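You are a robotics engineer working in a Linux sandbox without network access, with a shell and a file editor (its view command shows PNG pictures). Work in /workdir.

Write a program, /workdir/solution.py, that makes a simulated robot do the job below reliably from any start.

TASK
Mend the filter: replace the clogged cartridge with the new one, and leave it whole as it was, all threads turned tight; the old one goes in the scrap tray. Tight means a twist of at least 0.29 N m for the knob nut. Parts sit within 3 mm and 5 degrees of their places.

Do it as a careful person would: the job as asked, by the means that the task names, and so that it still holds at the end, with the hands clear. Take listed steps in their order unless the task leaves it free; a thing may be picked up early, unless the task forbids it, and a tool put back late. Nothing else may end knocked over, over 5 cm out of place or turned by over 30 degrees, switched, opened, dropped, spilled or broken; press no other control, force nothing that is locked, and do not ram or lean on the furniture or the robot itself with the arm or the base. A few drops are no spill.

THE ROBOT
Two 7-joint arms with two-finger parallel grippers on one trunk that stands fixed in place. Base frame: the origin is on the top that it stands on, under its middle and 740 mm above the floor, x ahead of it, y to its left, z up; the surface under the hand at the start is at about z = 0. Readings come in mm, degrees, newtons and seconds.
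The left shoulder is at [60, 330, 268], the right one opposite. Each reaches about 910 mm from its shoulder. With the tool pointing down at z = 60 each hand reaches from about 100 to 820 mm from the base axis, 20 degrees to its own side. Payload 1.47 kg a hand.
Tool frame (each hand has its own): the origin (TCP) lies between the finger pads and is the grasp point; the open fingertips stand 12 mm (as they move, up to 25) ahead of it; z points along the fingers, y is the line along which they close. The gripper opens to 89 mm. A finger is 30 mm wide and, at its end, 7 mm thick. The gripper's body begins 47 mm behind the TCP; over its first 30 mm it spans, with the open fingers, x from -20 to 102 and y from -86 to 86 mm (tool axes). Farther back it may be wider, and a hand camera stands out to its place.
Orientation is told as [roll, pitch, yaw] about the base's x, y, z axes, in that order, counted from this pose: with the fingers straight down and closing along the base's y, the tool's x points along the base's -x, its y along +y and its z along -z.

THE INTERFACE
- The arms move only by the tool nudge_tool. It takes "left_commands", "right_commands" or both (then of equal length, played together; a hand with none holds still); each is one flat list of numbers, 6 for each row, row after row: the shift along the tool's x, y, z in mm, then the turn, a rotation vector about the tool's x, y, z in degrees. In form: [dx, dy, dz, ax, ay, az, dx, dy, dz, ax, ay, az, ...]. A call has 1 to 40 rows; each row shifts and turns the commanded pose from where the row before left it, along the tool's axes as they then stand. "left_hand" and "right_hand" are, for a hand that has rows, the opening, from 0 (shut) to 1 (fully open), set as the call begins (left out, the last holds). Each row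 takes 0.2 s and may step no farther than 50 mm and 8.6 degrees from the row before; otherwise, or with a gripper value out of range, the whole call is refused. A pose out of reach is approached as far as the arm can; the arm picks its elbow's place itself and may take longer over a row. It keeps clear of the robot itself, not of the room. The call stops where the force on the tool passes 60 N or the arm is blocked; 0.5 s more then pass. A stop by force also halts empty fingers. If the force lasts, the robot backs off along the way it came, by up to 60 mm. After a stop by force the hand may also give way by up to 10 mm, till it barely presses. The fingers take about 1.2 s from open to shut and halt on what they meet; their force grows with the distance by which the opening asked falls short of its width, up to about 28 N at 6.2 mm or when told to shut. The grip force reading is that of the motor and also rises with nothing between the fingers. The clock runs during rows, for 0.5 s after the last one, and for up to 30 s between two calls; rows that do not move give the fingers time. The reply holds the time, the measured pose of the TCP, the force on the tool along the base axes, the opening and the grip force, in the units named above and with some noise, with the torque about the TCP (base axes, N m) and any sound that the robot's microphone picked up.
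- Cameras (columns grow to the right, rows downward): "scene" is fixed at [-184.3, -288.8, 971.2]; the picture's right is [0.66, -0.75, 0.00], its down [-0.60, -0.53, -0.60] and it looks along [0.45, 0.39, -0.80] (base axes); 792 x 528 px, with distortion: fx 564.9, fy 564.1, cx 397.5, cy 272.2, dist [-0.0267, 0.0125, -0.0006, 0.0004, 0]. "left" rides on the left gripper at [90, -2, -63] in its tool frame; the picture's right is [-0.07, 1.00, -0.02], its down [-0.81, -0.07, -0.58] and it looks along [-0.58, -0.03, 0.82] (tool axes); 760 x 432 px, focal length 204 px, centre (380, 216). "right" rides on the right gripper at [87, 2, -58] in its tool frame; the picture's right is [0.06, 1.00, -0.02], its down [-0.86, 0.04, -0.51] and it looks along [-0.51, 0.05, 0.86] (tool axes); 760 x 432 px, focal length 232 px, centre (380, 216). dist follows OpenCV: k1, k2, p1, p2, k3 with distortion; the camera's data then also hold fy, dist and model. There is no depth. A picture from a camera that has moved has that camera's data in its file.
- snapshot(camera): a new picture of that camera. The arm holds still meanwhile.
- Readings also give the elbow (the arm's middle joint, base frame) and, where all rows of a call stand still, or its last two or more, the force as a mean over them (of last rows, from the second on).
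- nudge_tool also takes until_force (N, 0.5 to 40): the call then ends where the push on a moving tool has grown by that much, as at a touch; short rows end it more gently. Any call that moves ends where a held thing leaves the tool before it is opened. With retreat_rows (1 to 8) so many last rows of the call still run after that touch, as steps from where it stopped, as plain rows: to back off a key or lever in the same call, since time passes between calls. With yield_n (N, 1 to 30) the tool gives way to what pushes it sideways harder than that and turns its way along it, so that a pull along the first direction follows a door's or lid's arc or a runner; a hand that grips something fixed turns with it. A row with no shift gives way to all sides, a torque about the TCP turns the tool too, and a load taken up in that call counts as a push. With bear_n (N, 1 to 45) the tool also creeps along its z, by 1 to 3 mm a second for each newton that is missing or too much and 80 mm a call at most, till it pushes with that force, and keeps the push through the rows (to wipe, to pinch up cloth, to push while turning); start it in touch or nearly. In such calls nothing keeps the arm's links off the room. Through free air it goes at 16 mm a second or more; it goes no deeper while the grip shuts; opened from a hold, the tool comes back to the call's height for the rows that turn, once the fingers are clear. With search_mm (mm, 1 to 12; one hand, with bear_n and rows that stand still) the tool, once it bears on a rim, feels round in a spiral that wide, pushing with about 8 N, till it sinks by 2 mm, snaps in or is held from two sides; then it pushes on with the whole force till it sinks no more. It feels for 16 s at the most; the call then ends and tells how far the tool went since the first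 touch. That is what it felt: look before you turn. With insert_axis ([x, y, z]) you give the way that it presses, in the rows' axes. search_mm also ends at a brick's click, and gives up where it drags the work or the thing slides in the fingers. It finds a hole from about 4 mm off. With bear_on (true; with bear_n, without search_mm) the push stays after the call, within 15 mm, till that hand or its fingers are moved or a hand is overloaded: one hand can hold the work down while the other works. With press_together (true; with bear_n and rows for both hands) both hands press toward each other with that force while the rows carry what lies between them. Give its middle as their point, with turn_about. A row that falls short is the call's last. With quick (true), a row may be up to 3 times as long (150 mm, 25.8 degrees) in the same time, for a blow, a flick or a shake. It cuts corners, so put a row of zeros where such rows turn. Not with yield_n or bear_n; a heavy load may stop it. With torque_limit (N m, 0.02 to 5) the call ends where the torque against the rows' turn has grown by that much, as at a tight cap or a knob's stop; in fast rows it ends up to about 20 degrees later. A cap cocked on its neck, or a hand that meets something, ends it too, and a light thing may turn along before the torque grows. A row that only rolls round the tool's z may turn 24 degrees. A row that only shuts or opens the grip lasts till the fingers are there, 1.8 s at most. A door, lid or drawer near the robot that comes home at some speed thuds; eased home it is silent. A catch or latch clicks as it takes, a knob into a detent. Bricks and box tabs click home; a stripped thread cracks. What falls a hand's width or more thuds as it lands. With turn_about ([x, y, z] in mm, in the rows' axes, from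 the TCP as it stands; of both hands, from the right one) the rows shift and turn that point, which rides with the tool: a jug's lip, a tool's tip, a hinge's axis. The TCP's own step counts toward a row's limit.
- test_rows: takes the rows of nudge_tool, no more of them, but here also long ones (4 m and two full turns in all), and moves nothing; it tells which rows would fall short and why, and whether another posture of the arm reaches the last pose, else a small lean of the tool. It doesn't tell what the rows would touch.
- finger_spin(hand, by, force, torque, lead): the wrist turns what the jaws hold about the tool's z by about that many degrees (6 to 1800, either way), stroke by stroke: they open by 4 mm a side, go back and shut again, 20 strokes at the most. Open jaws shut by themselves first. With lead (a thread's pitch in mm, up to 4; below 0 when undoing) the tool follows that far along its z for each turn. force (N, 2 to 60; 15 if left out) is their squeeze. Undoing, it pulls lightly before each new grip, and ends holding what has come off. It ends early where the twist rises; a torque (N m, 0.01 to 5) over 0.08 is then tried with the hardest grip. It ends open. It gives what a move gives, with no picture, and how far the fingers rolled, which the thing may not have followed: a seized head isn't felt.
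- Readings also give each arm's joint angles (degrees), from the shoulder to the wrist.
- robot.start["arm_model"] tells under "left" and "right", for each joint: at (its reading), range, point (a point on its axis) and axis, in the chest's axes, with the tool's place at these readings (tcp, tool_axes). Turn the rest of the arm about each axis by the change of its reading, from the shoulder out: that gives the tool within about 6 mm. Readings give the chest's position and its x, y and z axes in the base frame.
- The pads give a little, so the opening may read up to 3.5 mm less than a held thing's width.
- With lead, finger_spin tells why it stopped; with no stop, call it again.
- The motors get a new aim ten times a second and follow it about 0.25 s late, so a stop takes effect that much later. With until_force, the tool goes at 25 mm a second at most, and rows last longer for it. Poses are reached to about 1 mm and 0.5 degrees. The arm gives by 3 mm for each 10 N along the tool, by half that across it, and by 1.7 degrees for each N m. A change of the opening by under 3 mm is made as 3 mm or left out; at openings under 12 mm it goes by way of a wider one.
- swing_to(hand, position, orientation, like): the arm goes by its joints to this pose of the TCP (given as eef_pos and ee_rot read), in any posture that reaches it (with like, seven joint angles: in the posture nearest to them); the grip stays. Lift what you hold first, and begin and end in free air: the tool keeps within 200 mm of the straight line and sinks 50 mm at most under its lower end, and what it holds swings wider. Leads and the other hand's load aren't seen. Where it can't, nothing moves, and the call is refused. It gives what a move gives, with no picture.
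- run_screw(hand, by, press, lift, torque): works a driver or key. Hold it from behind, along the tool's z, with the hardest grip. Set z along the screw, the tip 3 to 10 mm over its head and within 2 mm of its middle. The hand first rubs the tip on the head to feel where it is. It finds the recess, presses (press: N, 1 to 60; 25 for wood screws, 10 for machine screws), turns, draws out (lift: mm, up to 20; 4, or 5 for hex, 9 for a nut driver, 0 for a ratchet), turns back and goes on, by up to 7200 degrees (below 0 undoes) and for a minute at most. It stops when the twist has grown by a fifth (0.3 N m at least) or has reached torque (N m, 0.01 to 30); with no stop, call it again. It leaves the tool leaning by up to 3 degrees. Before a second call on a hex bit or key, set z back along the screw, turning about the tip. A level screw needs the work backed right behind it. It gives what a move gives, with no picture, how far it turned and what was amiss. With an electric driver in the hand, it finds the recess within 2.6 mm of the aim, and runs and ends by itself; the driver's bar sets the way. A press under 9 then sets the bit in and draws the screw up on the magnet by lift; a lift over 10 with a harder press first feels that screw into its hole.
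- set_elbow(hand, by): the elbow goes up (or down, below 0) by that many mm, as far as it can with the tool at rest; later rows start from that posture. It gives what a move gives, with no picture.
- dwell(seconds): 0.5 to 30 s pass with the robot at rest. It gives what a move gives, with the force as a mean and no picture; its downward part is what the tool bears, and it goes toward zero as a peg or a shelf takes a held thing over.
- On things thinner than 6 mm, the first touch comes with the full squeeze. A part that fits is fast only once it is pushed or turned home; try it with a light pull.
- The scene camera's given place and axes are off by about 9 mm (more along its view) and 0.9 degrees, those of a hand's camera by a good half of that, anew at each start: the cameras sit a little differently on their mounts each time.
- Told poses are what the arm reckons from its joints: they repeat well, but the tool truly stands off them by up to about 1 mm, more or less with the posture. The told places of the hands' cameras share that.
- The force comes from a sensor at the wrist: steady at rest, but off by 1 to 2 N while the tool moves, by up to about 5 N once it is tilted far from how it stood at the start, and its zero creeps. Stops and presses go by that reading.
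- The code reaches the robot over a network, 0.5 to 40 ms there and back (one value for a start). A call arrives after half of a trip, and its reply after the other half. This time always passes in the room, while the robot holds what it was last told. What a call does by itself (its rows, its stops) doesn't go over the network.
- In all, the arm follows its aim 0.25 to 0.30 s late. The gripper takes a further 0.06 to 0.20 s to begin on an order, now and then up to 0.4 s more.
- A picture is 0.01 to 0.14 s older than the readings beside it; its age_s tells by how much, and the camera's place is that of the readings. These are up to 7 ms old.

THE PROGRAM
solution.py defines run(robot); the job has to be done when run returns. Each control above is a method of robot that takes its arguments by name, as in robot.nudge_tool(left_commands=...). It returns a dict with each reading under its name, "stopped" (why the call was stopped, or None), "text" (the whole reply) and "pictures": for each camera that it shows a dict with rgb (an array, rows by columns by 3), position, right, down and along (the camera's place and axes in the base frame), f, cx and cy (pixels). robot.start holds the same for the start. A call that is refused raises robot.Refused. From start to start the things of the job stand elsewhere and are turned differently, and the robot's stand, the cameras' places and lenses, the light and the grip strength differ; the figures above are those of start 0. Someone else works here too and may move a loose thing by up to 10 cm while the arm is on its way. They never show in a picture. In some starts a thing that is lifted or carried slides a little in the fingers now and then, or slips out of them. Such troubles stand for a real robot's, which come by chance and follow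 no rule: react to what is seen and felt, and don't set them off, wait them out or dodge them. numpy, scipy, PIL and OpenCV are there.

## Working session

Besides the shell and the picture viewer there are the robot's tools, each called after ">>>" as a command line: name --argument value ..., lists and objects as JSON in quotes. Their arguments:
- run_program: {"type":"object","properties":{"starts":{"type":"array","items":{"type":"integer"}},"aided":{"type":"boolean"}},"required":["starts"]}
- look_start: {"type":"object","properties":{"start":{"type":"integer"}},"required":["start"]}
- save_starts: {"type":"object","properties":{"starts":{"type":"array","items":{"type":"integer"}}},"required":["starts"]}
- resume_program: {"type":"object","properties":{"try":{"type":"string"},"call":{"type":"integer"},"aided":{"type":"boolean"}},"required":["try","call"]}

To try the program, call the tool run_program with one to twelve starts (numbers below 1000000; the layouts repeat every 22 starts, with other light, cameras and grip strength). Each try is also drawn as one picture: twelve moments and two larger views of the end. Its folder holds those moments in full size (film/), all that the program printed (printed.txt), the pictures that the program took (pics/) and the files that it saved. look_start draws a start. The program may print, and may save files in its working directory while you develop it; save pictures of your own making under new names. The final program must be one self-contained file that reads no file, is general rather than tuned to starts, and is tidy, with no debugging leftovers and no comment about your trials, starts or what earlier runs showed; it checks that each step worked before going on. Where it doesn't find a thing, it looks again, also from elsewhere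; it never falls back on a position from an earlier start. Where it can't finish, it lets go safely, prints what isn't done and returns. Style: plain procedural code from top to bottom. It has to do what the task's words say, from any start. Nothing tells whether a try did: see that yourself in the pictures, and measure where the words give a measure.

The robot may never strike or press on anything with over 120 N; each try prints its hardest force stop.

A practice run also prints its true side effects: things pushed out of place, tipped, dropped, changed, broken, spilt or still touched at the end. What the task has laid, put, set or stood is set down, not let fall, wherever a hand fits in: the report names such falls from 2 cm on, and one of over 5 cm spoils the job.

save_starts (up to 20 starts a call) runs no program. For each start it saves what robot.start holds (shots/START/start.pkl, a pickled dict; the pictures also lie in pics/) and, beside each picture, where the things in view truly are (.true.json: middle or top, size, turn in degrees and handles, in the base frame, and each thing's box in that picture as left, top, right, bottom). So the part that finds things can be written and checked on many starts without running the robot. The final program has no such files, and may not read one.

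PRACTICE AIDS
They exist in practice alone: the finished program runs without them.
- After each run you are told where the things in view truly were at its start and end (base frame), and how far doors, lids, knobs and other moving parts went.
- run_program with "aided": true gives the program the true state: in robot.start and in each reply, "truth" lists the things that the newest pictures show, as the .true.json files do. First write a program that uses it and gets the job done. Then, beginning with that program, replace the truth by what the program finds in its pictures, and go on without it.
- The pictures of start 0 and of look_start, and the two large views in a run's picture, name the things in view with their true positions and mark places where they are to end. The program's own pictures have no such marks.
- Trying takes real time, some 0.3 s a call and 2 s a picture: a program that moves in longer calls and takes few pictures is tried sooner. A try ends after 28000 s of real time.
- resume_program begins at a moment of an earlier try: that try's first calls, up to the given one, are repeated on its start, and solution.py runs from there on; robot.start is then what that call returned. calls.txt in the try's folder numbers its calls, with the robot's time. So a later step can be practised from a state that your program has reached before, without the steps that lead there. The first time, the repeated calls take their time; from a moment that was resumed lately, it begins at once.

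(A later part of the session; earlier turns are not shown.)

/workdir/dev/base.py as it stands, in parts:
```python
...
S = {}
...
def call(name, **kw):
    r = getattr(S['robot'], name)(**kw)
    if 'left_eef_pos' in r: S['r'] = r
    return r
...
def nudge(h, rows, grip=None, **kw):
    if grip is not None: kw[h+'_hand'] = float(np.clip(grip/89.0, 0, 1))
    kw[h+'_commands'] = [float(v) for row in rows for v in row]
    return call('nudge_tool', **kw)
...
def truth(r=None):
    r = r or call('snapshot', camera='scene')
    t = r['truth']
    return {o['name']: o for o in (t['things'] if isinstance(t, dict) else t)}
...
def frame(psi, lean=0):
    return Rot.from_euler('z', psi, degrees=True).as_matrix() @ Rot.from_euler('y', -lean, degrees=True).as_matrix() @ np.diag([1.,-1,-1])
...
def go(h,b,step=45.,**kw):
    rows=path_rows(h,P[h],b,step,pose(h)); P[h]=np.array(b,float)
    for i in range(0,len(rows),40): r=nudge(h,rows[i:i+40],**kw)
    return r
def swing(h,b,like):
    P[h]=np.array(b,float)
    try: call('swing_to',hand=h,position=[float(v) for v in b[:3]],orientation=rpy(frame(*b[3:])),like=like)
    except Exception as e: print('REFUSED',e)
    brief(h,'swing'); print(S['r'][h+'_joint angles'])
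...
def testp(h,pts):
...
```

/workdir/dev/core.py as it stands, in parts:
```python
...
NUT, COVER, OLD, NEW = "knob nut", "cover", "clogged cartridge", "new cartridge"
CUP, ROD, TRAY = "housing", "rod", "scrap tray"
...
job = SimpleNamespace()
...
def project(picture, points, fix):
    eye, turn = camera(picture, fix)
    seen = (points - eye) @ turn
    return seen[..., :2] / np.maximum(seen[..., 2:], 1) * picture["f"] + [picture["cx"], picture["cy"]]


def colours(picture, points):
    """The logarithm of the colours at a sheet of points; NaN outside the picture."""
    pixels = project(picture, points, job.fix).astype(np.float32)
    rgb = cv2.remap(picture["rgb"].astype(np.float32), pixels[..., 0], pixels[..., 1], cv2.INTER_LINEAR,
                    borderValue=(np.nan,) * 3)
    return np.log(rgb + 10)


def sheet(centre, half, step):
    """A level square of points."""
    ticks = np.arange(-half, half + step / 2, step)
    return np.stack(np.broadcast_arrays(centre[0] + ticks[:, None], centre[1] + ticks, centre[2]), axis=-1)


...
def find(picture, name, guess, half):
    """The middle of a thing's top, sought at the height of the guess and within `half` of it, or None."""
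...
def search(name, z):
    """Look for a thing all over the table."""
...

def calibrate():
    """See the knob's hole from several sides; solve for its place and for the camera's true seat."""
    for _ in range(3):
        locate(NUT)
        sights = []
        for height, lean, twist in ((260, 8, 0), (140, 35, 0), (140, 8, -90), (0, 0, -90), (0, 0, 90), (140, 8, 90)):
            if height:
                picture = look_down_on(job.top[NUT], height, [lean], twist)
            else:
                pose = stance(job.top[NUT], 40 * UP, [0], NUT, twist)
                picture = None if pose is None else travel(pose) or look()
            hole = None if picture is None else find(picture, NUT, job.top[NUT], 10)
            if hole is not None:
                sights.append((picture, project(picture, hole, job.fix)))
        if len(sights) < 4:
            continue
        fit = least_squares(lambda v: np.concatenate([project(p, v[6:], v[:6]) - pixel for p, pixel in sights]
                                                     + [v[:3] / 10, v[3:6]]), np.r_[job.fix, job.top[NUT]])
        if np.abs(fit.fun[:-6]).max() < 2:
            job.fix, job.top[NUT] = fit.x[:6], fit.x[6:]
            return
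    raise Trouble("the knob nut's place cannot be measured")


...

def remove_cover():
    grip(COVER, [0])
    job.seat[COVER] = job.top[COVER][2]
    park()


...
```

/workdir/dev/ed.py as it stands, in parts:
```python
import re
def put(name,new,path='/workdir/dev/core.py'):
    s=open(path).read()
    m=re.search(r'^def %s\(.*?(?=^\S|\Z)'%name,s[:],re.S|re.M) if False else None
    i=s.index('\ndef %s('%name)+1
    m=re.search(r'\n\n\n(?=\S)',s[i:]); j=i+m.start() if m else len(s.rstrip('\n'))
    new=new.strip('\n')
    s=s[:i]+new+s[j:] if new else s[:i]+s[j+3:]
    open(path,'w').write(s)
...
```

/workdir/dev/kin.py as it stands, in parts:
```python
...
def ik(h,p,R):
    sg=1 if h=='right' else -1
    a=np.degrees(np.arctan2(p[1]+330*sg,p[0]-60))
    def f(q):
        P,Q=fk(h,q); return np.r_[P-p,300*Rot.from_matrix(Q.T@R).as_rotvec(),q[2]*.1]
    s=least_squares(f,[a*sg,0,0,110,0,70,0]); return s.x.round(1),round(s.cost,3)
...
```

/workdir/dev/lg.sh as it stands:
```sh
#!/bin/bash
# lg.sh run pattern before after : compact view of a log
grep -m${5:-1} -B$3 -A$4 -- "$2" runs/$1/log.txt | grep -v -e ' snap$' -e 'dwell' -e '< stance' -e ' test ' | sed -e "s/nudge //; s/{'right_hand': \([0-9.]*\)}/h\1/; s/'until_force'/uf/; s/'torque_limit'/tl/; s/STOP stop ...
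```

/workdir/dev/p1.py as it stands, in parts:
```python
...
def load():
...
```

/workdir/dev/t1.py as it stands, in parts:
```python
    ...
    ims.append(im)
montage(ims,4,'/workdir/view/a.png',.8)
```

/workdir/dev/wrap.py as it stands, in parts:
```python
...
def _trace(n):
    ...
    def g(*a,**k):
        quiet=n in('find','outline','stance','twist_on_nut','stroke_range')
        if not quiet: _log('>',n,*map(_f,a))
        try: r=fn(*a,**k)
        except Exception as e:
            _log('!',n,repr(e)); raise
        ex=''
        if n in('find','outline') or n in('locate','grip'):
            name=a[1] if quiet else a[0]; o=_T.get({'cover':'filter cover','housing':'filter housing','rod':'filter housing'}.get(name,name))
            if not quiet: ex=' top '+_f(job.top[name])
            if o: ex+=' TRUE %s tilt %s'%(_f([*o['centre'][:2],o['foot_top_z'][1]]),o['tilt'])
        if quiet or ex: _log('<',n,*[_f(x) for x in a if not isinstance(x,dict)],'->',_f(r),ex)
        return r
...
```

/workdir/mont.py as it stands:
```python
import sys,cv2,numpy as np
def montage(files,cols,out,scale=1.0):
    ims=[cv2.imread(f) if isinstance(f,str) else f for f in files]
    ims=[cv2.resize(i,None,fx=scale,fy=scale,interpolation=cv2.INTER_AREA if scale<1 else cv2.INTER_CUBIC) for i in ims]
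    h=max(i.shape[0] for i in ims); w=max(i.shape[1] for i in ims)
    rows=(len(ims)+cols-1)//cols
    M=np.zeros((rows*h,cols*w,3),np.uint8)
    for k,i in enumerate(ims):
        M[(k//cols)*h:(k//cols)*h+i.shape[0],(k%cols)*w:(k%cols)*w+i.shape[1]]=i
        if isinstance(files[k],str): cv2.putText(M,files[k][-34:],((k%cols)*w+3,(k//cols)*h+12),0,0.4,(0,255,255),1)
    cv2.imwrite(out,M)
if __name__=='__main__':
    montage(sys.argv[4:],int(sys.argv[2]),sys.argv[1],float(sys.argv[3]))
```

```bash
cd /workdir && sed -n '42,44p;276,278p' runs/010_start6/calls.txt | cut -c1-100; grep -A400 '> fit_nut' runs/010_start6/log.txt | grep -m12 -e torque_limit -e search_mm -e "until_force.*STOP" | sed -E 's/.*(#[0-9]+).*nudge (\[[^]]*\]).*(INHAND.*yaw [^ ]*).*/\1 \2 \3/'; cat > dev/e8.py <<'EOF'
def run(robot):
    S['robot']=robot; S['r']=robot.start; h='right'; Z=[0]*6
    def sweep(d,n):
        out=[]
        for k in range(n):
            r=nudge(h,[[0,0,0,0,0,d/2]]*2); T=truth(r)
            out.append('%d:%.2f'%(T['knob nut']['yaw']-T['filter housing']['yaw'],r['right_wrist_torque'][2])+(' '+r['text'].split('heard')[1][:20] if 'heard' in r['text'] else ''))
        print(d,' '.join(out))
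    nudge(h,[Z],grip=0)
    sweep(-1,6); sweep(-10,3); sweep(3,22); sweep(-1,8); sweep(-3,8); sweep(3,12)
EOF
cat dev/base.py dev/e8.py > solution.py
```

```text
42 43.8 s test_rows
43 43.8 s test_rows
44 45.0 s nudge_tool
276 386.9 s nudge_tool
277 387.9 s nudge_tool
278 388.9 s dwell
#238 [294.3 -118.9 163.0] INHAND [-0.2 -0.1 13.0] tilt 0 yaw -150.0
#241 [294.3 -119.3 162.5] INHAND [-0.3 0.2 12.5] tilt 0 yaw 90.0
#245 [294.1 -118.5 161.4] INHAND [0.5 0.2 12.4] tilt 0 yaw -151.0
#249 [294.0 -118.5 160.7] INHAND [0.5 0.1 12.7] tilt 0 yaw -31.0
#253 [294.0 -118.1 159.1] INHAND [0.9 0.2 12.1] tilt 0 yaw 89.0
#257 [294.3 -118.8 158.3] INHAND [0.2 0.3 11.3] tilt 0 yaw -151.0
#261 [294.2 -118.3 157.3] INHAND [0.7 0.3 11.3] tilt 0 yaw -31.0
#265 [294.2 -118.5 156.1] INHAND [0.5 0.3 11.1] tilt 0 yaw 89.0
#269 [294.0 -118.2 155.3] INHAND [0.8 0.2 11.3] tilt 0 yaw -150.0
#273 [294.0 -119.0 153.8] INHAND [0.0 0.0 9.8] tilt 0 yaw 22.0
#352 [294.0 -119.0 153.7] INHAND [-0.1 0.0 9.7] tilt 0 yaw 2.0
#431 [293.6 -119.0 153.4] INHAND [-1.4 0.4 9.4] tilt 0 yaw -2.0
```

>>> resume_program --try "010_start6" --call 41 --aided true

```text
start 6: the program ran to its end; ended at 101 s after 60 calls; force stops 0; side effects: rf knob is still touched; picture: runs/011_start6/film.png
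truly, at the start (base frame, mm): filter housing middle [301.0, -112.0, 71.0], turned -35.0 degrees; new cartridge middle [222.0, 76.0, 36.0], turned -3.0 degrees; filter cover middle [301.0, -112.0, 100.0], turned -35.0 degrees; knob nut middle [301.0, -112.0, 144.0], turned -35.0 degrees; clogged cartridge middle [301.0, -112.0, 61.0], turned -35.0 degrees; tray top [251.0, -337.0, -2.0], turned -88.0 degrees; leaflet middle [565.0, 128.0, 127.0], turned -90.0 degrees; scrap tray middle [251.0, -337.0, 11.0], turned -88.0 degrees
truly, at the end (base frame, mm): filter housing middle [301.0, -112.0, 71.0], turned -35.0 degrees; new cartridge middle [222.0, 76.0, 36.0], turned -3.0 degrees; filter cover middle [301.0, -112.0, 100.0], turned -35.0 degrees; knob nut middle [301.0, -112.0, 144.0], turned -57.0 degrees; clogged cartridge middle [301.0, -112.0, 61.0], turned -35.0 degrees; tray top [251.0, -337.0, -2.0], turned -88.0 degrees; scrap tray middle [251.0, -337.0, 11.0], turned -88.0 degrees; leaflet middle [565.0, 128.0, 127.0], turned -90.0 degrees
-1 1:-0.10 1:0.03 2:-0.11 3:-0.09 4:0.01 5:0.08
-10 15:-0.04 25:-0.01 35:-0.04
3 33:0.02 29:0.03 27:0.02 23:0.03 20:0.03 17:0.02 14:0.03 11:0.01 8:0.04 5:0.04 2:0.13 0:0.15 -4:0.04 -6:0.17 -9:0.16 -12:0.32 -15:0.14 -17:0.45 -20:0.59 -20:0.46 -20:0.45 -21:0.50
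-1 -21:0.14 -21:-0.45 -20:-0.37 -19:-0.35 -19:-0.36 -18:-0.45 -17:-0.26 -16:-0.22
-3 -13:-0.37 -11:-0.27 -8:-0.11 -4:-0.19 -2:-0.10 2:-0.13 5:0.08 8:-0.03
3 5:0.10 2:0.02 -1:-0.02 -4:0.21 -7:0.26 -9:0.32 -12:0.25 -15:0.19 -17:0.46 -19:0.51 -20:0.43 -22:0.64
```

>>> resume_program --try "010_start6" --call 276 --aided true

```text
start 6: the program ran to its end; ended at 446 s after 60 calls; force stops 0; side effects: rf knob is still touched; picture: runs/012_start6/film.png
truly, at the start (base frame, mm): filter housing middle [301.0, -112.0, 71.0], turned -35.0 degrees; new cartridge middle [222.0, 76.0, 36.0], turned -3.0 degrees; filter cover middle [301.0, -112.0, 100.0], turned -35.0 degrees; knob nut middle [301.0, -112.0, 144.0], turned -35.0 degrees; clogged cartridge middle [301.0, -112.0, 61.0], turned -35.0 degrees; tray top [251.0, -337.0, -2.0], turned -88.0 degrees; leaflet middle [565.0, 128.0, 127.0], turned -90.0 degrees; scrap tray middle [251.0, -337.0, 11.0], turned -88.0 degrees
truly, at the end (base frame, mm): filter housing middle [294.0, -119.0, 71.0], turned -35.0 degrees; new cartridge middle [294.0, -119.0, 61.0], turned -28.0 degrees; filter cover middle [294.0, -119.0, 100.0], turned -35.0 degrees; knob nut middle [294.0, -119.0, 144.0], turned 4.0 degrees; clogged cartridge middle [250.0, -339.0, 40.0], turned -79.0 degrees; tray top [251.0, -337.0, -2.0], turned -88.0 degrees; scrap tray middle [251.0, -337.0, 11.0], turned -88.0 degrees; leaflet middle [565.0, 128.0, 127.0], turned -90.0 degrees
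-1 58:-0.18 59:0.14 60:-0.19 61:-0.12 62:-0.15 63:0.15
-10 72:-0.01 82:-0.03 92:0.02
3 90:0.00 87:0.01 84:-0.01 81:0.03 78:0.03 75:-0.02 72:-0.01 69:-0.04 66:0.13 63:0.07 61:0.01 58:-0.16 55:0.23 53:0.17 50:0.34 48:0.31 46:0.40 44:0.55 42:0.37 41:0.35 41:0.52 41:0.62
-1 41:-0.08 41:-0.26 41:-0.46 41:-0.50 42:-0.47 42:-0.16 43:-0.34 43:-0.45
-3 46:-0.28 49:-0.15 51:-0.02 54:-0.11 57:-0.22 60:-0.15 63:0.15 66:0.07
3 63:0.01 60:-0.11 58:0.18 56:0.30 53:0.10 51:0.24 48:0.17 46:0.42 44:0.35 43:0.51 41:0.56 39:0.57
```

```bash
cd /workdir && cat > dev/rec.py <<'EOF'
import sys,pickle,glob,cv2,numpy as np
sys.path[:0]=['/workdir/dev','/workdir']
from mont import montage
import core
from core import *
np.set_printoptions(precision=1,suppress=True,linewidth=200)
TN={'cover':'filter cover','housing':'filter housing','rod':'filter housing'}
def recs(run):
    R=pickle.load(open(f'/workdir/runs/{run}/rec.pkl','rb'))
    fs=sorted(glob.glob(f'/workdir/runs/{run}/pics/*_right.png'),key=lambda f:int(f.split('/')[-1].split('_')[0]))[-len(R):]
    for r,f in zip(R,fs): r['pic']=dict(r['cam'],rgb=cv2.imread(f)[...,::-1].copy()); r['file']=f
    return R
def use(r): vars(job).update(pickle.loads(pickle.dumps(r['state'])))
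def true(r,name):
    o=r['truth'][TN.get(name,name)]; return np.array([*o['centre'][:2],o['foot_top_z'][1]])
def patch(r,c,half,n=200):
    use(r); return np.nan_to_num(np.exp(colours(r['pic'],sheet(c,half,2*half/n)))-10).astype(np.uint8)[...,::-1].copy()
EOF
cat > /tmp/a.py <<'EOF'
import sys; sys.path.insert(0,'/workdir/dev')
from rec import *
ims=[]
for k in range(8):
    R=recs(f'010_start{k}'); C=[r for r in R if 'calibrate' in r['stack'] and 'locate' not in r['stack']]
    use(C[0]); S=[]
    for r in C:
        h=find(r['pic'],NUT,job.top[NUT],10)
        if h is not None: S.append((r['pic'],project(r['pic'],h,job.fix)))
    fit=least_squares(lambda v: np.concatenate([project(p, v[6:], v[:6]) - px for p, px in S]+[v[:3]/10,v[3:6]]),np.r_[job.fix,job.top[NUT]])
    G=[r for r in R if 'remove_cover' in r['stack']]
    print(k,len(C),len(S),'err',fit.x[6:]-true(C[0],NUT),'res',fit.fun[:-6],'sd',np.sqrt(np.diag(np.linalg.inv(fit.jac.T@fit.jac)))[8]*.4)
    for r in R:
        if 'locate' in r['stack'] and 'grip' not in r['stack'] and 'search' not in r['stack'] and any(s.startswith('fit_') for s in r['stack']) and len(ims)<12 and r['n']<240:
            use(r); ims.append(patch(r,job.top[CUP],75))
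    if k==1:
        for r in R[-4:]: use(r); ims.append(patch(r,job.top[NUT],30))
montage(ims,6,'/workdir/view/a.png')
EOF
python3 /tmp/a.py; grep -A22 -m1 '> grip' runs/010_start1/log.txt | tail -12 | cut -c1-140;  grep 'TRUE' runs/010_start6/log.txt | grep -e 'find housing' -e '< locate' | cut -c1-120; grep -B3 -A3 -m1 '> set_down' runs/010_start6/log.txt | cut -c1-200;  grep -A400 '> remove_nut' runs/010_start6/log.txt | grep -m14 "until_force" | cut -c1-150 | tail -9
```

```text
0 6 6 err [ 0.8  0.1 -0.2] res [-0.   0.1  0.2  0.   0.3  0.1 -0.3 -0.1  0.1  0.1 -0.2 -0.2] sd 0.63413583954094
1 6 6 err [ 0.5  0.7 -1.5] res [ 0.1  0.1  0.3 -0.1  0.4 -0.  -0.5  0.2  0.1 -0.2 -0.3 -0. ] sd 0.6930533236968772
2 6 6 err [-0.1  0.1  0.2] res [ 0.   0.   0.2 -0.  -0.2 -0.   0.1  0.1 -0.4 -0.1  0.3 -0. ] sd 0.5972754115617146
3 6 6 err [-0.1 -0.5 -0.8] res [ 0.  -0.   0.9 -0.1 -0.4  0.4  0.1 -0.1 -0.7  0.1  0.4 -0.3] sd 0.6181361112327606
4 6 6 err [ 1.1  0.6 -0.8] res [-0.4 -0.1  1.   0.1  0.8  0.4 -1.  -0.2  0.1  0.1 -0.4 -0.3] sd 0.6362656191941789
5 6 6 err [0.  0.6 0.6] res [ 0.   0.1  0.   0.1  0.2 -0.1 -0.3  0.1  0.5 -0.1 -0.5 -0. ] sd 0.6077972173155766
6 6 6 err [ 0.3 -0.3 -4.2] res [-0.   0.1  0.6 -0.1  0.2  0.1 -0.4  0.2 -0.  -0.2 -0.2 -0.1] sd 0.657295672942287
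7 6 6 err [-0.2  0.  -1.5] res [-0.1 -0.1  0.4  0.1 -0.2  0.9 -0.  -1.1 -0.3  1.1  0.2 -0.9] sd 0.6350357647181314
  #38 snap
< outline knob nut [213.6 129.6 156.5] 3 -> [212.9 128.5 156.5]  TRUE [213.0 128.0 158.0] tilt 0
< find knob nut [213.6 128.6 156.5] 0 -> [212.9 128.5 156.5]  TRUE [213.0 128.0 158.0] tilt 0
  #39 t42 nudge [214.4 128.3 162.1] rot[-0.1 0.0 -168.5] F[0.1 -0.2 0.1] Tz0.01 o64.8 {'until_force': 4}
  #40 t43 nudge [212.8 128.6 163.0] rot[-0.1 0.0 -168.5] F[0.2 0.2 -0.2] Tz0.00 o64.8 
  #41 t44 nudge [213.9 129.3 161.8] rot[-0.1 0.0 -168.5] F[0.0 -0.1 -0.5] Tz-0.01 o64.8 
  #42 t45 nudge [213.3 128.0 161.8] rot[0.4 0.1 -168.5] F[0.2 -0.1 -0.1] Tz0.00 o64.8 
  #43 t45 nudge [213.3 128.9 162.8] rot[-0.1 0.0 -169.0] F[-0.1 0.1 -0.1] Tz0.00 o64.8 
  #44 snap
< find knob nut [213.6 128.6 157.2] 0 -> None  TRUE [213.0 128.0 158.0] tilt 0
> locate knob nut
< stance [213.6 128.6 276.9] [86.5 -4.2 -60.8] [8.0] -> [193.0 54.1 204.7 71.5 8.0] 
< locate knob nut -> pic  top [303.8 -116.5 161.9] TRUE [301.0 -112.0 155.0] tilt 0
< locate knob nut -> pic  top [301.7 -113.4 150.8] TRUE [301.0 -112.0 155.0] tilt 0
< locate cover -> pic  top [301.5 -112.5 127.4] TRUE [301.0 -112.0 132.0] tilt 0
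< locate clogged cartridge -> pic  top [294.2 -118.9 97.7] TRUE [294.0 -119.0 103.0] tilt 0
< locate scrap tray -> pic  top [250.1 -338.4 21.9] TRUE [251.0 -337.0 28.0] tilt 0
< locate new cartridge -> pic  top [222.8 76.2 72.7] TRUE [222.0 76.0 78.0] tilt 0
< find housing [301.6 -113.3 61.2] 130 -> [293.5 -119.9 61.2]  TRUE [294.0 -119.0 147.0] tilt 0
< locate housing -> pic  top [293.5 -119.9 61.2] TRUE [294.0 -119.0 147.0] tilt 0
< locate cover -> pic  top [345.9 89.0 55.3] TRUE [345.0 89.0 60.0] tilt 0
< find housing [293.5 -119.9 61.2] 130 -> [293.9 -119.1 61.2]  TRUE [294.0 -119.0 147.0] tilt 0
< locate housing -> pic  top [293.9 -119.1 61.2] TRUE [294.0 -119.0 147.0] tilt 0
< locate knob nut -> pic  top [434.7 -270.7 13.8] TRUE [435.0 -270.0 17.0] tilt 0
< locate cover -> pic  top [294.4 -119.7 127.5] TRUE [294.0 -119.0 132.0] tilt 0
  #87 t129 nudge [301.3 -112.6 163.3] rot[0.2 -0.1 -17.8] F[-0.2 0.3 -0.1] Tz0.00 o41.8  INHAND [-0.8 -0.2 11.3] tilt 0 yaw -31.0
  #88 t131 nudge [301.2 -112.6 166.6] rot[0.2 -0.2 -17.9] F[-0.2 0.5 -0.5] Tz-0.01 o41.8 {'until_force': 3} INHAND [-0.8 -0.2 11.6] tilt 0 yaw -31.0
  #89 t134 nudge [301.6 -113.1 183.3] rot[0.2 -0.2 -17.9] F[-0.5 0.5 -0.7] Tz-0.01 o41.8 {'until_force': 4} INHAND [-0.3 0.2 11.3] tilt 0 yaw -31.0
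> set_down <generator object free_spots at 0x7f9c06195c60> -11.65
  #90 t134 nudge [301.3 -113.1 193.8] rot[0.2 -0.2 -17.9] F[-0.2 0.5 -0.1] Tz0.00 o41.8  INHAND [-0.6 0.3 11.8] tilt 0 yaw -31.0
< stance [435.0 -270.0 11.4] [0.2 0.0 5.0] [0.0] -> [434.8 -270.0 16.4 9.1 0.0] 
  #92 t139 nudge [434.9 -270.0 195.0] rot[0.2 -0.1 -170.9] F[-0.5 0.3 0.0] Tz0.00 o41.8  INHAND [-0.9 -0.2 12.0] tilt 0 yaw 176.0
  #73 t101 nudge [300.8 -112.3 160.5] rot[-0.2 -0.1 -17.6] F[-0.4 0.7 0.2] Tz0.02 o41.8 {'until_force': 3} INHAND [-0.1 0.4 12.5] tilt 0 yaw -32.0 STO
  #78 t111 nudge [301.0 -112.4 161.1] rot[0.0 -0.1 -17.4] F[-0.4 0.6 0.5] Tz0.03 o41.8 {'until_force': 3} INHAND [0.1 0.4 12.1] tilt 0 yaw -152.0 STOP
  #83 t121 nudge [300.9 -112.2 161.7] rot[0.1 -0.1 -17.8] F[-0.5 0.7 0.2] Tz0.03 o41.8 {'until_force': 3} INHAND [-0.0 0.2 11.7] tilt 0 yaw 88.0 STOP 
  #88 t131 nudge [301.2 -112.6 166.6] rot[0.2 -0.2 -17.9] F[-0.2 0.5 -0.5] Tz-0.01 o41.8 {'until_force': 3} INHAND [-0.8 -0.2 11.6] tilt 0 yaw -31.0
  #89 t134 nudge [301.6 -113.1 183.3] rot[0.2 -0.2 -17.9] F[-0.5 0.5 -0.7] Tz-0.01 o41.8 {'until_force': 4} INHAND [-0.3 0.2 11.3] tilt 0 yaw -31.0
  #94 t144 nudge [435.2 -270.0 18.8] rot[-0.2 0.1 -170.8] F[-0.5 0.1 1.0] Tz0.00 o41.8 {'until_force': 4} INHAND [-0.2 0.0 11.8] tilt 0 yaw 176.0 STOP
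  #104 t153 nudge [301.4 -112.0 138.3] rot[0.4 0.1 -137.8] F[-0.5 0.8 0.2] Tz0.00 o52.9 {'until_force': 4}
  #114 t166 nudge [345.6 89.0 66.1] rot[0.0 0.0 -124.2] F[-0.5 0.2 0.9] Tz0.00 o29.9 {'until_force': 4} INHAND [-0.3 -0.5 39.1] tilt 0 yaw -21.0 STOP 
  #125 t177 nudge [293.5 -118.6 105.4] rot[-0.1 -0.3 -138.1] F[-0.4 0.4 0.4] Tz-0.01 o73.1 {'until_force': 4}
```

View /workdir/view/a.png

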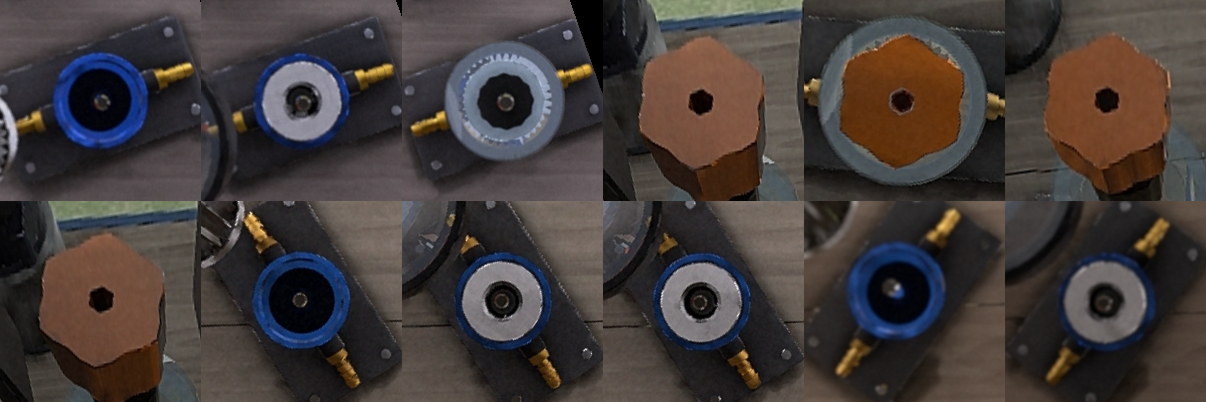

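```bash
cd /workdir && cat > dev/slides.py <<'EOF'
import re,sys,glob,numpy as np
for d in sorted(glob.glob(f'/workdir/runs/{sys.argv[1]}*')):
    prev=None; step=''
    for l in open(d+'/log.txt'):
        if re.match(r'> (remove|fit|scrap|measure|stand)',l): step=l.split()[1]
        if l.startswith('< grip'): prev=None
        m=re.search(r'(#\d+) t\d+ \w+ \[(.*?)\] rot\[(.*?)\].* o(\S+) .*INHAND \[(.*?)\] tilt (\S+)',l)
        if m:
            v=np.array(m[5].split(),float); rot=np.array(m[3].split(),float)
            if prev is not None and np.linalg.norm(v-prev)>2: print(d.split('/')[-1],step,m[1],'z',m[2].split()[2],prev,'->',v,'tilt',m[6],'hand %.0f'%np.hypot(*rot[:2]),'o',m[4],'LEFT' if 'left the tool' in l else '')
            prev=v
EOF
python3 dev/slides.py 010; W=170 dev/lg.sh 010_start6 '#110 ' 0 22 | grep '#'
```

```text
010_start0 fit_nut #360 z 159.8 [ 1.3 -0.3 14. ] -> [-0.9 -0.1 13.8] tilt 0 hand 0 o 40.5 
010_start0 fit_nut #514 z 159.7 [-1.5  0.3 14.7] -> [ 0.6 -0.3 13.7] tilt 0 hand 0 o 40.5 
010_start0 fit_nut #515 z 159.8 [ 0.6 -0.3 13.7] -> [ 2.6  0.2 13.8] tilt 0 hand 0 o 40.5 
010_start0 fit_nut #518 z 159.3 [ 2.6  0.2 13.8] -> [-1.2 -0.1 13.3] tilt 0 hand 0 o 40.5 
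010_start0 fit_nut #672 z 159.9 [ 2.1 -0.1 13.5] -> [-2.2  0.1 13.9] tilt 0 hand 0 o 40.5 
010_start0 fit_nut #676 z 160.0 [-1.8  0.2 13.6] -> [ 1.8 -0.2 14. ] tilt 0 hand 0 o 40.5 
010_start0 fit_nut #751 z 159.9 [ 2.4  0.4 13.8] -> [-1.9 -0.5 13.9] tilt 0 hand 0 o 40.7 
010_start0 fit_nut #752 z 160.2 [-1.9 -0.5 13.9] -> [ 0.1  0.  14.2] tilt 0 hand 0 o 40.5 
010_start4 remove_nut #99 z 173.9 [ 1.7 -0.6 17.2] -> [ 1.1  0.2 19.9] tilt 0 hand 0 o 43.5 
010_start4 remove_cover #123 z 143.8 [-1.  -0.5 43.9] -> [  3.8  13.1 119.8] tilt 0 hand 0 o 0.0 LEFT
010_start5 remove_nut #95 z 179.7 [-0.8 -0.2 20.8] -> [-1.   0.2 23.7] tilt 0 hand 0 o 41.9 
010_start6 fit_nut #430 z 153.6 [ 1.8 -0.5 10.2] -> [-1.2  0.5  9.6] tilt 0 hand 1 o 41.8 
010_start6 fit_nut #434 z 153.8 [-1.4  0.4  9.4] -> [ 1.7 -0.4  9.8] tilt 0 hand 1 o 41.8 
010_start6 fit_nut #509 z 153.1 [1.5 0.2 9.6] -> [-2.2 -0.   9.1] tilt 0 hand 1 o 41.0 
010_start6 fit_nut #513 z 153.1 [-2.4 -0.1  9. ] -> [2.3 0.3 9.1] tilt 0 hand 1 o 41.0 
010_start7 remove_nut #64 z 169.4 [-1.  -0.4 13.5] -> [ 1.2 -0.4 13.4] tilt 0 hand 0 o 43.1 
010_start7 remove_nut #100 z 206.7 [-0.5 -0.2 14.5] -> [ 0.  -0.  17.7] tilt 1 hand 0 o 43.1 
010_start7 fit_new #188 z 138.2 [ 0.2  0.8 48. ] -> [ 0.3  0.4 52.2] tilt 0 hand 0 o 53.3 
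#110 t160 [300.9 -113.0 242.4] rot[-0.1 -0.1 -138.3] F[-0.3 0.7 -1.3] Tz-0.01 o29.9  IN [0.1 0.1 38.4]  yaw -35.0
#112 t161 [345.7 91.3 242.8] rot[0.0 0.1 -124.2] F[-0.3 0.6 -1.2] Tz-0.01 o29.9  IN [-0.1 0.4 38.8]  yaw -21.0
#113 t163 [344.5 89.1 87.7] rot[0.0 0.0 -124.2] F[-0.2 0.7 -0.9] Tz0.00 o29.9  IN [-0.4 -0.4 38.7]  yaw -21.0
#114 t166 [345.6 89.0 66.1] rot[0.0 0.0 -124.2] F[-0.5 0.2 0.9] Tz0.00 o29.9 {uf: 4} IN [-0.3 -0.5 39.1]  yaw -21.0 STOP 11 the force on the tool changed by as mu
#115 t167 [345.6 89.1 66.0] rot[0.0 0.0 -124.2] F[-0.3 0.4 0.4] Tz-0.01 o50.0 h0.57
#116 t168 [345.5 89.7 192.3] rot[0.2 0.0 -124.2] F[-0.2 0.2 0.3] Tz0.00 o50.0 
#119 t171 [248.9 -164.7 197.3] rot[0.0 8.0 -138.1] F[0.3 0.3 0.3] Tz0.00 o50.4 
#122 t173 [293.2 -119.0 190.9] rot[-0.1 -0.2 -137.6] F[-0.5 0.0 0.3] Tz0.00 o73.1 h0.83
#123 t175 [295.9 -118.3 138.8] rot[0.3 0.1 -138.1] F[-0.5 0.1 0.5] Tz-0.01 o73.1 
```

```bash
cd /workdir && python3 - <<'EOF'
import sys; sys.path.insert(0,'dev')
from kin import *
for p,psi in [([0,690,390],100),([-230,800,330],122),([-60,900,330],102)]:
    print(p,ik('left',np.array(p,float),frame(psi,0)))
EOF
cat > dev/e9.py <<'EOF'
import re
def run(robot):
    S['robot']=robot; S['r']=robot.start; h='right'
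    globals()['brief']=lambda *a:None
    swing('left',[430,330,390,0,0],[0,-20,0,112,0,88,0])
    swing('left',[0,690,390,100,0],[-100,-20,0,112,0,88,0])
    swing(h,[330,-50,300,46,0],[46,-20,0,118,0,82,0])
    for park in (0,1):
        if park: swing('left',[-230,800,330,122,0],[-122,15,0,80,0,85,0])
        for ang in (-65,-15):
          for z in (90,215,280):
            out=[]
            for tw,lean in ((0,0),(-90,0),(-135,0),(0,25),(0,45),(45,25),(45,45)):
                lo,hi=90,290
                for _ in range(4):
                    d=(lo+hi)/2; p=np.array([60+d*np.cos(np.radians(ang)),330+d*np.sin(np.radians(ang))])
                    a=np.degrees(np.arctan2(p[1]+330,p[0]-60))
                    t=testp(h,[[330,100,z,58+tw,lean],[*p,z,a+tw,lean]])
                    if 'other arm' in t: lo=d
                    else: hi=d; why='' if 'every' in t else 's'
                out.append('%d%s'%(hi,why if hi<290 else ''))
            print(park,ang,z,*out)
EOF
cat dev/base.py dev/e9.py > solution.py
```

```text
[0, 690, 390] (array([-99.5, -20.6,  -0. , 110.8,  -0. ,  89.8,   0.5]), np.float64(0.0))
[-230, 800, 330] (array([-121.7,   15.2,    0. ,   81.1,    0. ,   83.7,    0.3]), np.float64(0.0))
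[-60, 900, 330] (array([-1.019e+02,  2.240e+01, -0.000e+00,  7.090e+01,  0.000e+00,
        8.670e+01,  1.000e-01]), np.float64(0.0))
```

>>> run_program --starts '[0]' --aided true

```text
start 0: the program ran to its end; ended at 14 s after 340 calls; force stops 0; side effects: none; picture: runs/013_start0/film.png
truly, at the start (base frame, mm): filter housing middle [163.0, 69.0, 74.0], turned -71.0 degrees; new cartridge middle [308.0, 149.0, 41.0], turned -78.0 degrees; filter cover middle [163.0, 69.0, 102.0], turned -71.0 degrees; knob nut middle [163.0, 69.0, 146.0], turned 73.0 degrees; clogged cartridge middle [163.0, 69.0, 65.0], turned -71.0 degrees; tray top [266.0, -178.0, 4.0], turned -82.0 degrees; leaflet middle [579.0, 371.0, 132.0], turned -87.0 degrees; scrap tray middle [266.0, -178.0, 17.0], turned -82.0 degrees
truly, at the end (base frame, mm): filter housing middle [163.0, 69.0, 74.0], turned -71.0 degrees; new cartridge middle [308.0, 149.0, 41.0], turned -78.0 degrees; filter cover middle [163.0, 69.0, 102.0], turned -71.0 degrees; knob nut middle [163.0, 69.0, 146.0], turned 73.0 degrees; clogged cartridge middle [163.0, 69.0, 65.0], turned -71.0 degrees; tray top [266.0, -178.0, 4.0], turned -82.0 degrees; scrap tray middle [266.0, -178.0, 17.0], turned -82.0 degrees
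[0.3, -19.8, -0.2, 110.2, -0.2, 89.5, 0.2]
[-96.1, -20.7, -2.7, 110.9, -0.8, 89.7, 1.2]
[38.3, -17.5, 6.7, 122.6, 2.1, 74.9, -2.1]
0 -65 90 165 165 165 127 102 140 102
0 -65 215 190 177 177 190 140 177 140
0 -65 280 227 202 177 190 140 177 140
0 -15 90 177 177 177 102s 102s 152 127
0 -15 215 227 202 190 202 127s 190 165
0 -15 280 227 202 202 227 227 177 165
[-117.8, 15.1, -4.6, 81.2, 1.3, 83.8, -0.7]
1 -65 90 102s 102s 127 127 102 140 102
1 -65 215 152 140 127 102 102s 115 102
1 -65 280 140 115 102 115 115 102 102
1 -15 90 102s 140 140 102s 102s 102s 102s
1 -15 215 177 140 152 152 127s 140 102
1 -15 280 152 140 152 152 152 152 102
```

```bash
cd /workdir && cat > dev/e10.py <<'EOF'
def run(robot):
    S['robot']=robot; S['r']=robot.start; h='right'
    globals()['brief']=lambda *a:None
    swing('left',[430,330,390,0,0],[0,-20,0,112,0,88,0])
    swing('left',[0,690,390,100,0],[-100,-20,0,112,0,88,0])
    go('left',[-130,800,450,112,65]); call('snapshot',camera='left')
    swing('left',[-310,900,330,123,0],[-123,33,0,55,0,92,0]);  call('snapshot',camera='left')
    swing(h,[330,-50,300,46,0],[46,-20,0,118,0,82,0])
    for ang in (-65,-15):
          for z in (90,215,280):
            out=[]
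            for tw,lean in ((0,0),(-90,0),(0,25),(45,25),(45,45)):
                lo,hi=90,290
                for _ in range(4):
                    d=(lo+hi)/2; p=np.array([60+d*np.cos(np.radians(ang)),330+d*np.sin(np.radians(ang))])
                    a=np.degrees(np.arctan2(p[1]+330,p[0]-60))
                    t=testp(h,[[330,100,z,58+tw,lean],[*p,z,a+tw,lean]])
                    if 'other arm' in t: lo=d
                    else: hi=d; why='' if 'every' in t else 's'
                out.append('%d%s'%(hi,why if hi<290 else ''))
            print(ang,z,*out)
EOF
cat dev/base.py dev/e10.py > solution.py
```

```text
(no output)
```

>>> run_program --starts '[8]' --aided true

```text
start 8: the program ran to its end; ended at 14 s after 127 calls; force stops 0; side effects: none; picture: runs/014_start8/film.png
truly, at the start (base frame, mm): filter housing middle [191.0, 73.0, 71.0], turned -79.0 degrees; new cartridge middle [222.0, 220.0, 37.0], turned 20.0 degrees; filter cover middle [191.0, 73.0, 100.0], turned -79.0 degrees; knob nut middle [191.0, 73.0, 146.0], turned 54.0 degrees; clogged cartridge middle [191.0, 73.0, 61.0], turned -79.0 degrees; tray top [285.0, -188.0, -1.0], turned -86.0 degrees; leaflet middle [464.0, 414.0, 127.0], turned -64.0 degrees; scrap tray middle [285.0, -188.0, 13.0], turned -86.0 degrees
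truly, at the end (base frame, mm): filter housing middle [191.0, 73.0, 71.0], turned -79.0 degrees; new cartridge middle [222.0, 220.0, 37.0], turned 20.0 degrees; filter cover middle [191.0, 73.0, 100.0], turned -79.0 degrees; knob nut middle [191.0, 73.0, 146.0], turned 54.0 degrees; clogged cartridge middle [191.0, 73.0, 61.0], turned -79.0 degrees; tray top [285.0, -188.0, -1.0], turned -86.0 degrees; scrap tray middle [285.0, -188.0, 13.0], turned -86.0 degrees
[0.3, -19.7, -0.2, 110.1, -0.1, 89.6, 0.3]
[-96.1, -20.7, -2.8, 110.9, -0.9, 89.8, 1.2]
REFUSED it found no way there; nothing moved
[-108.9, -28.7, -4.3, 141.9, -10.9, 1.7, 8.6]
[38.5, -17.4, 6.6, 122.7, 2.0, 74.8, -1.7]
-65 90 152 152 127 140 102
-65 215 202 202 177 165 127
-65 280 227 202 177 202 152
-15 90 190 190 102s 140 102s
-15 215 215 215 190 190 177
-15 280 240 215 240 190 165
```

```bash
cd /workdir && python3 mont.py view/a.png 2 0.8 $(ls runs/014_start8/pics/*_left.png | tail -2)
```

```text
(no output)
```

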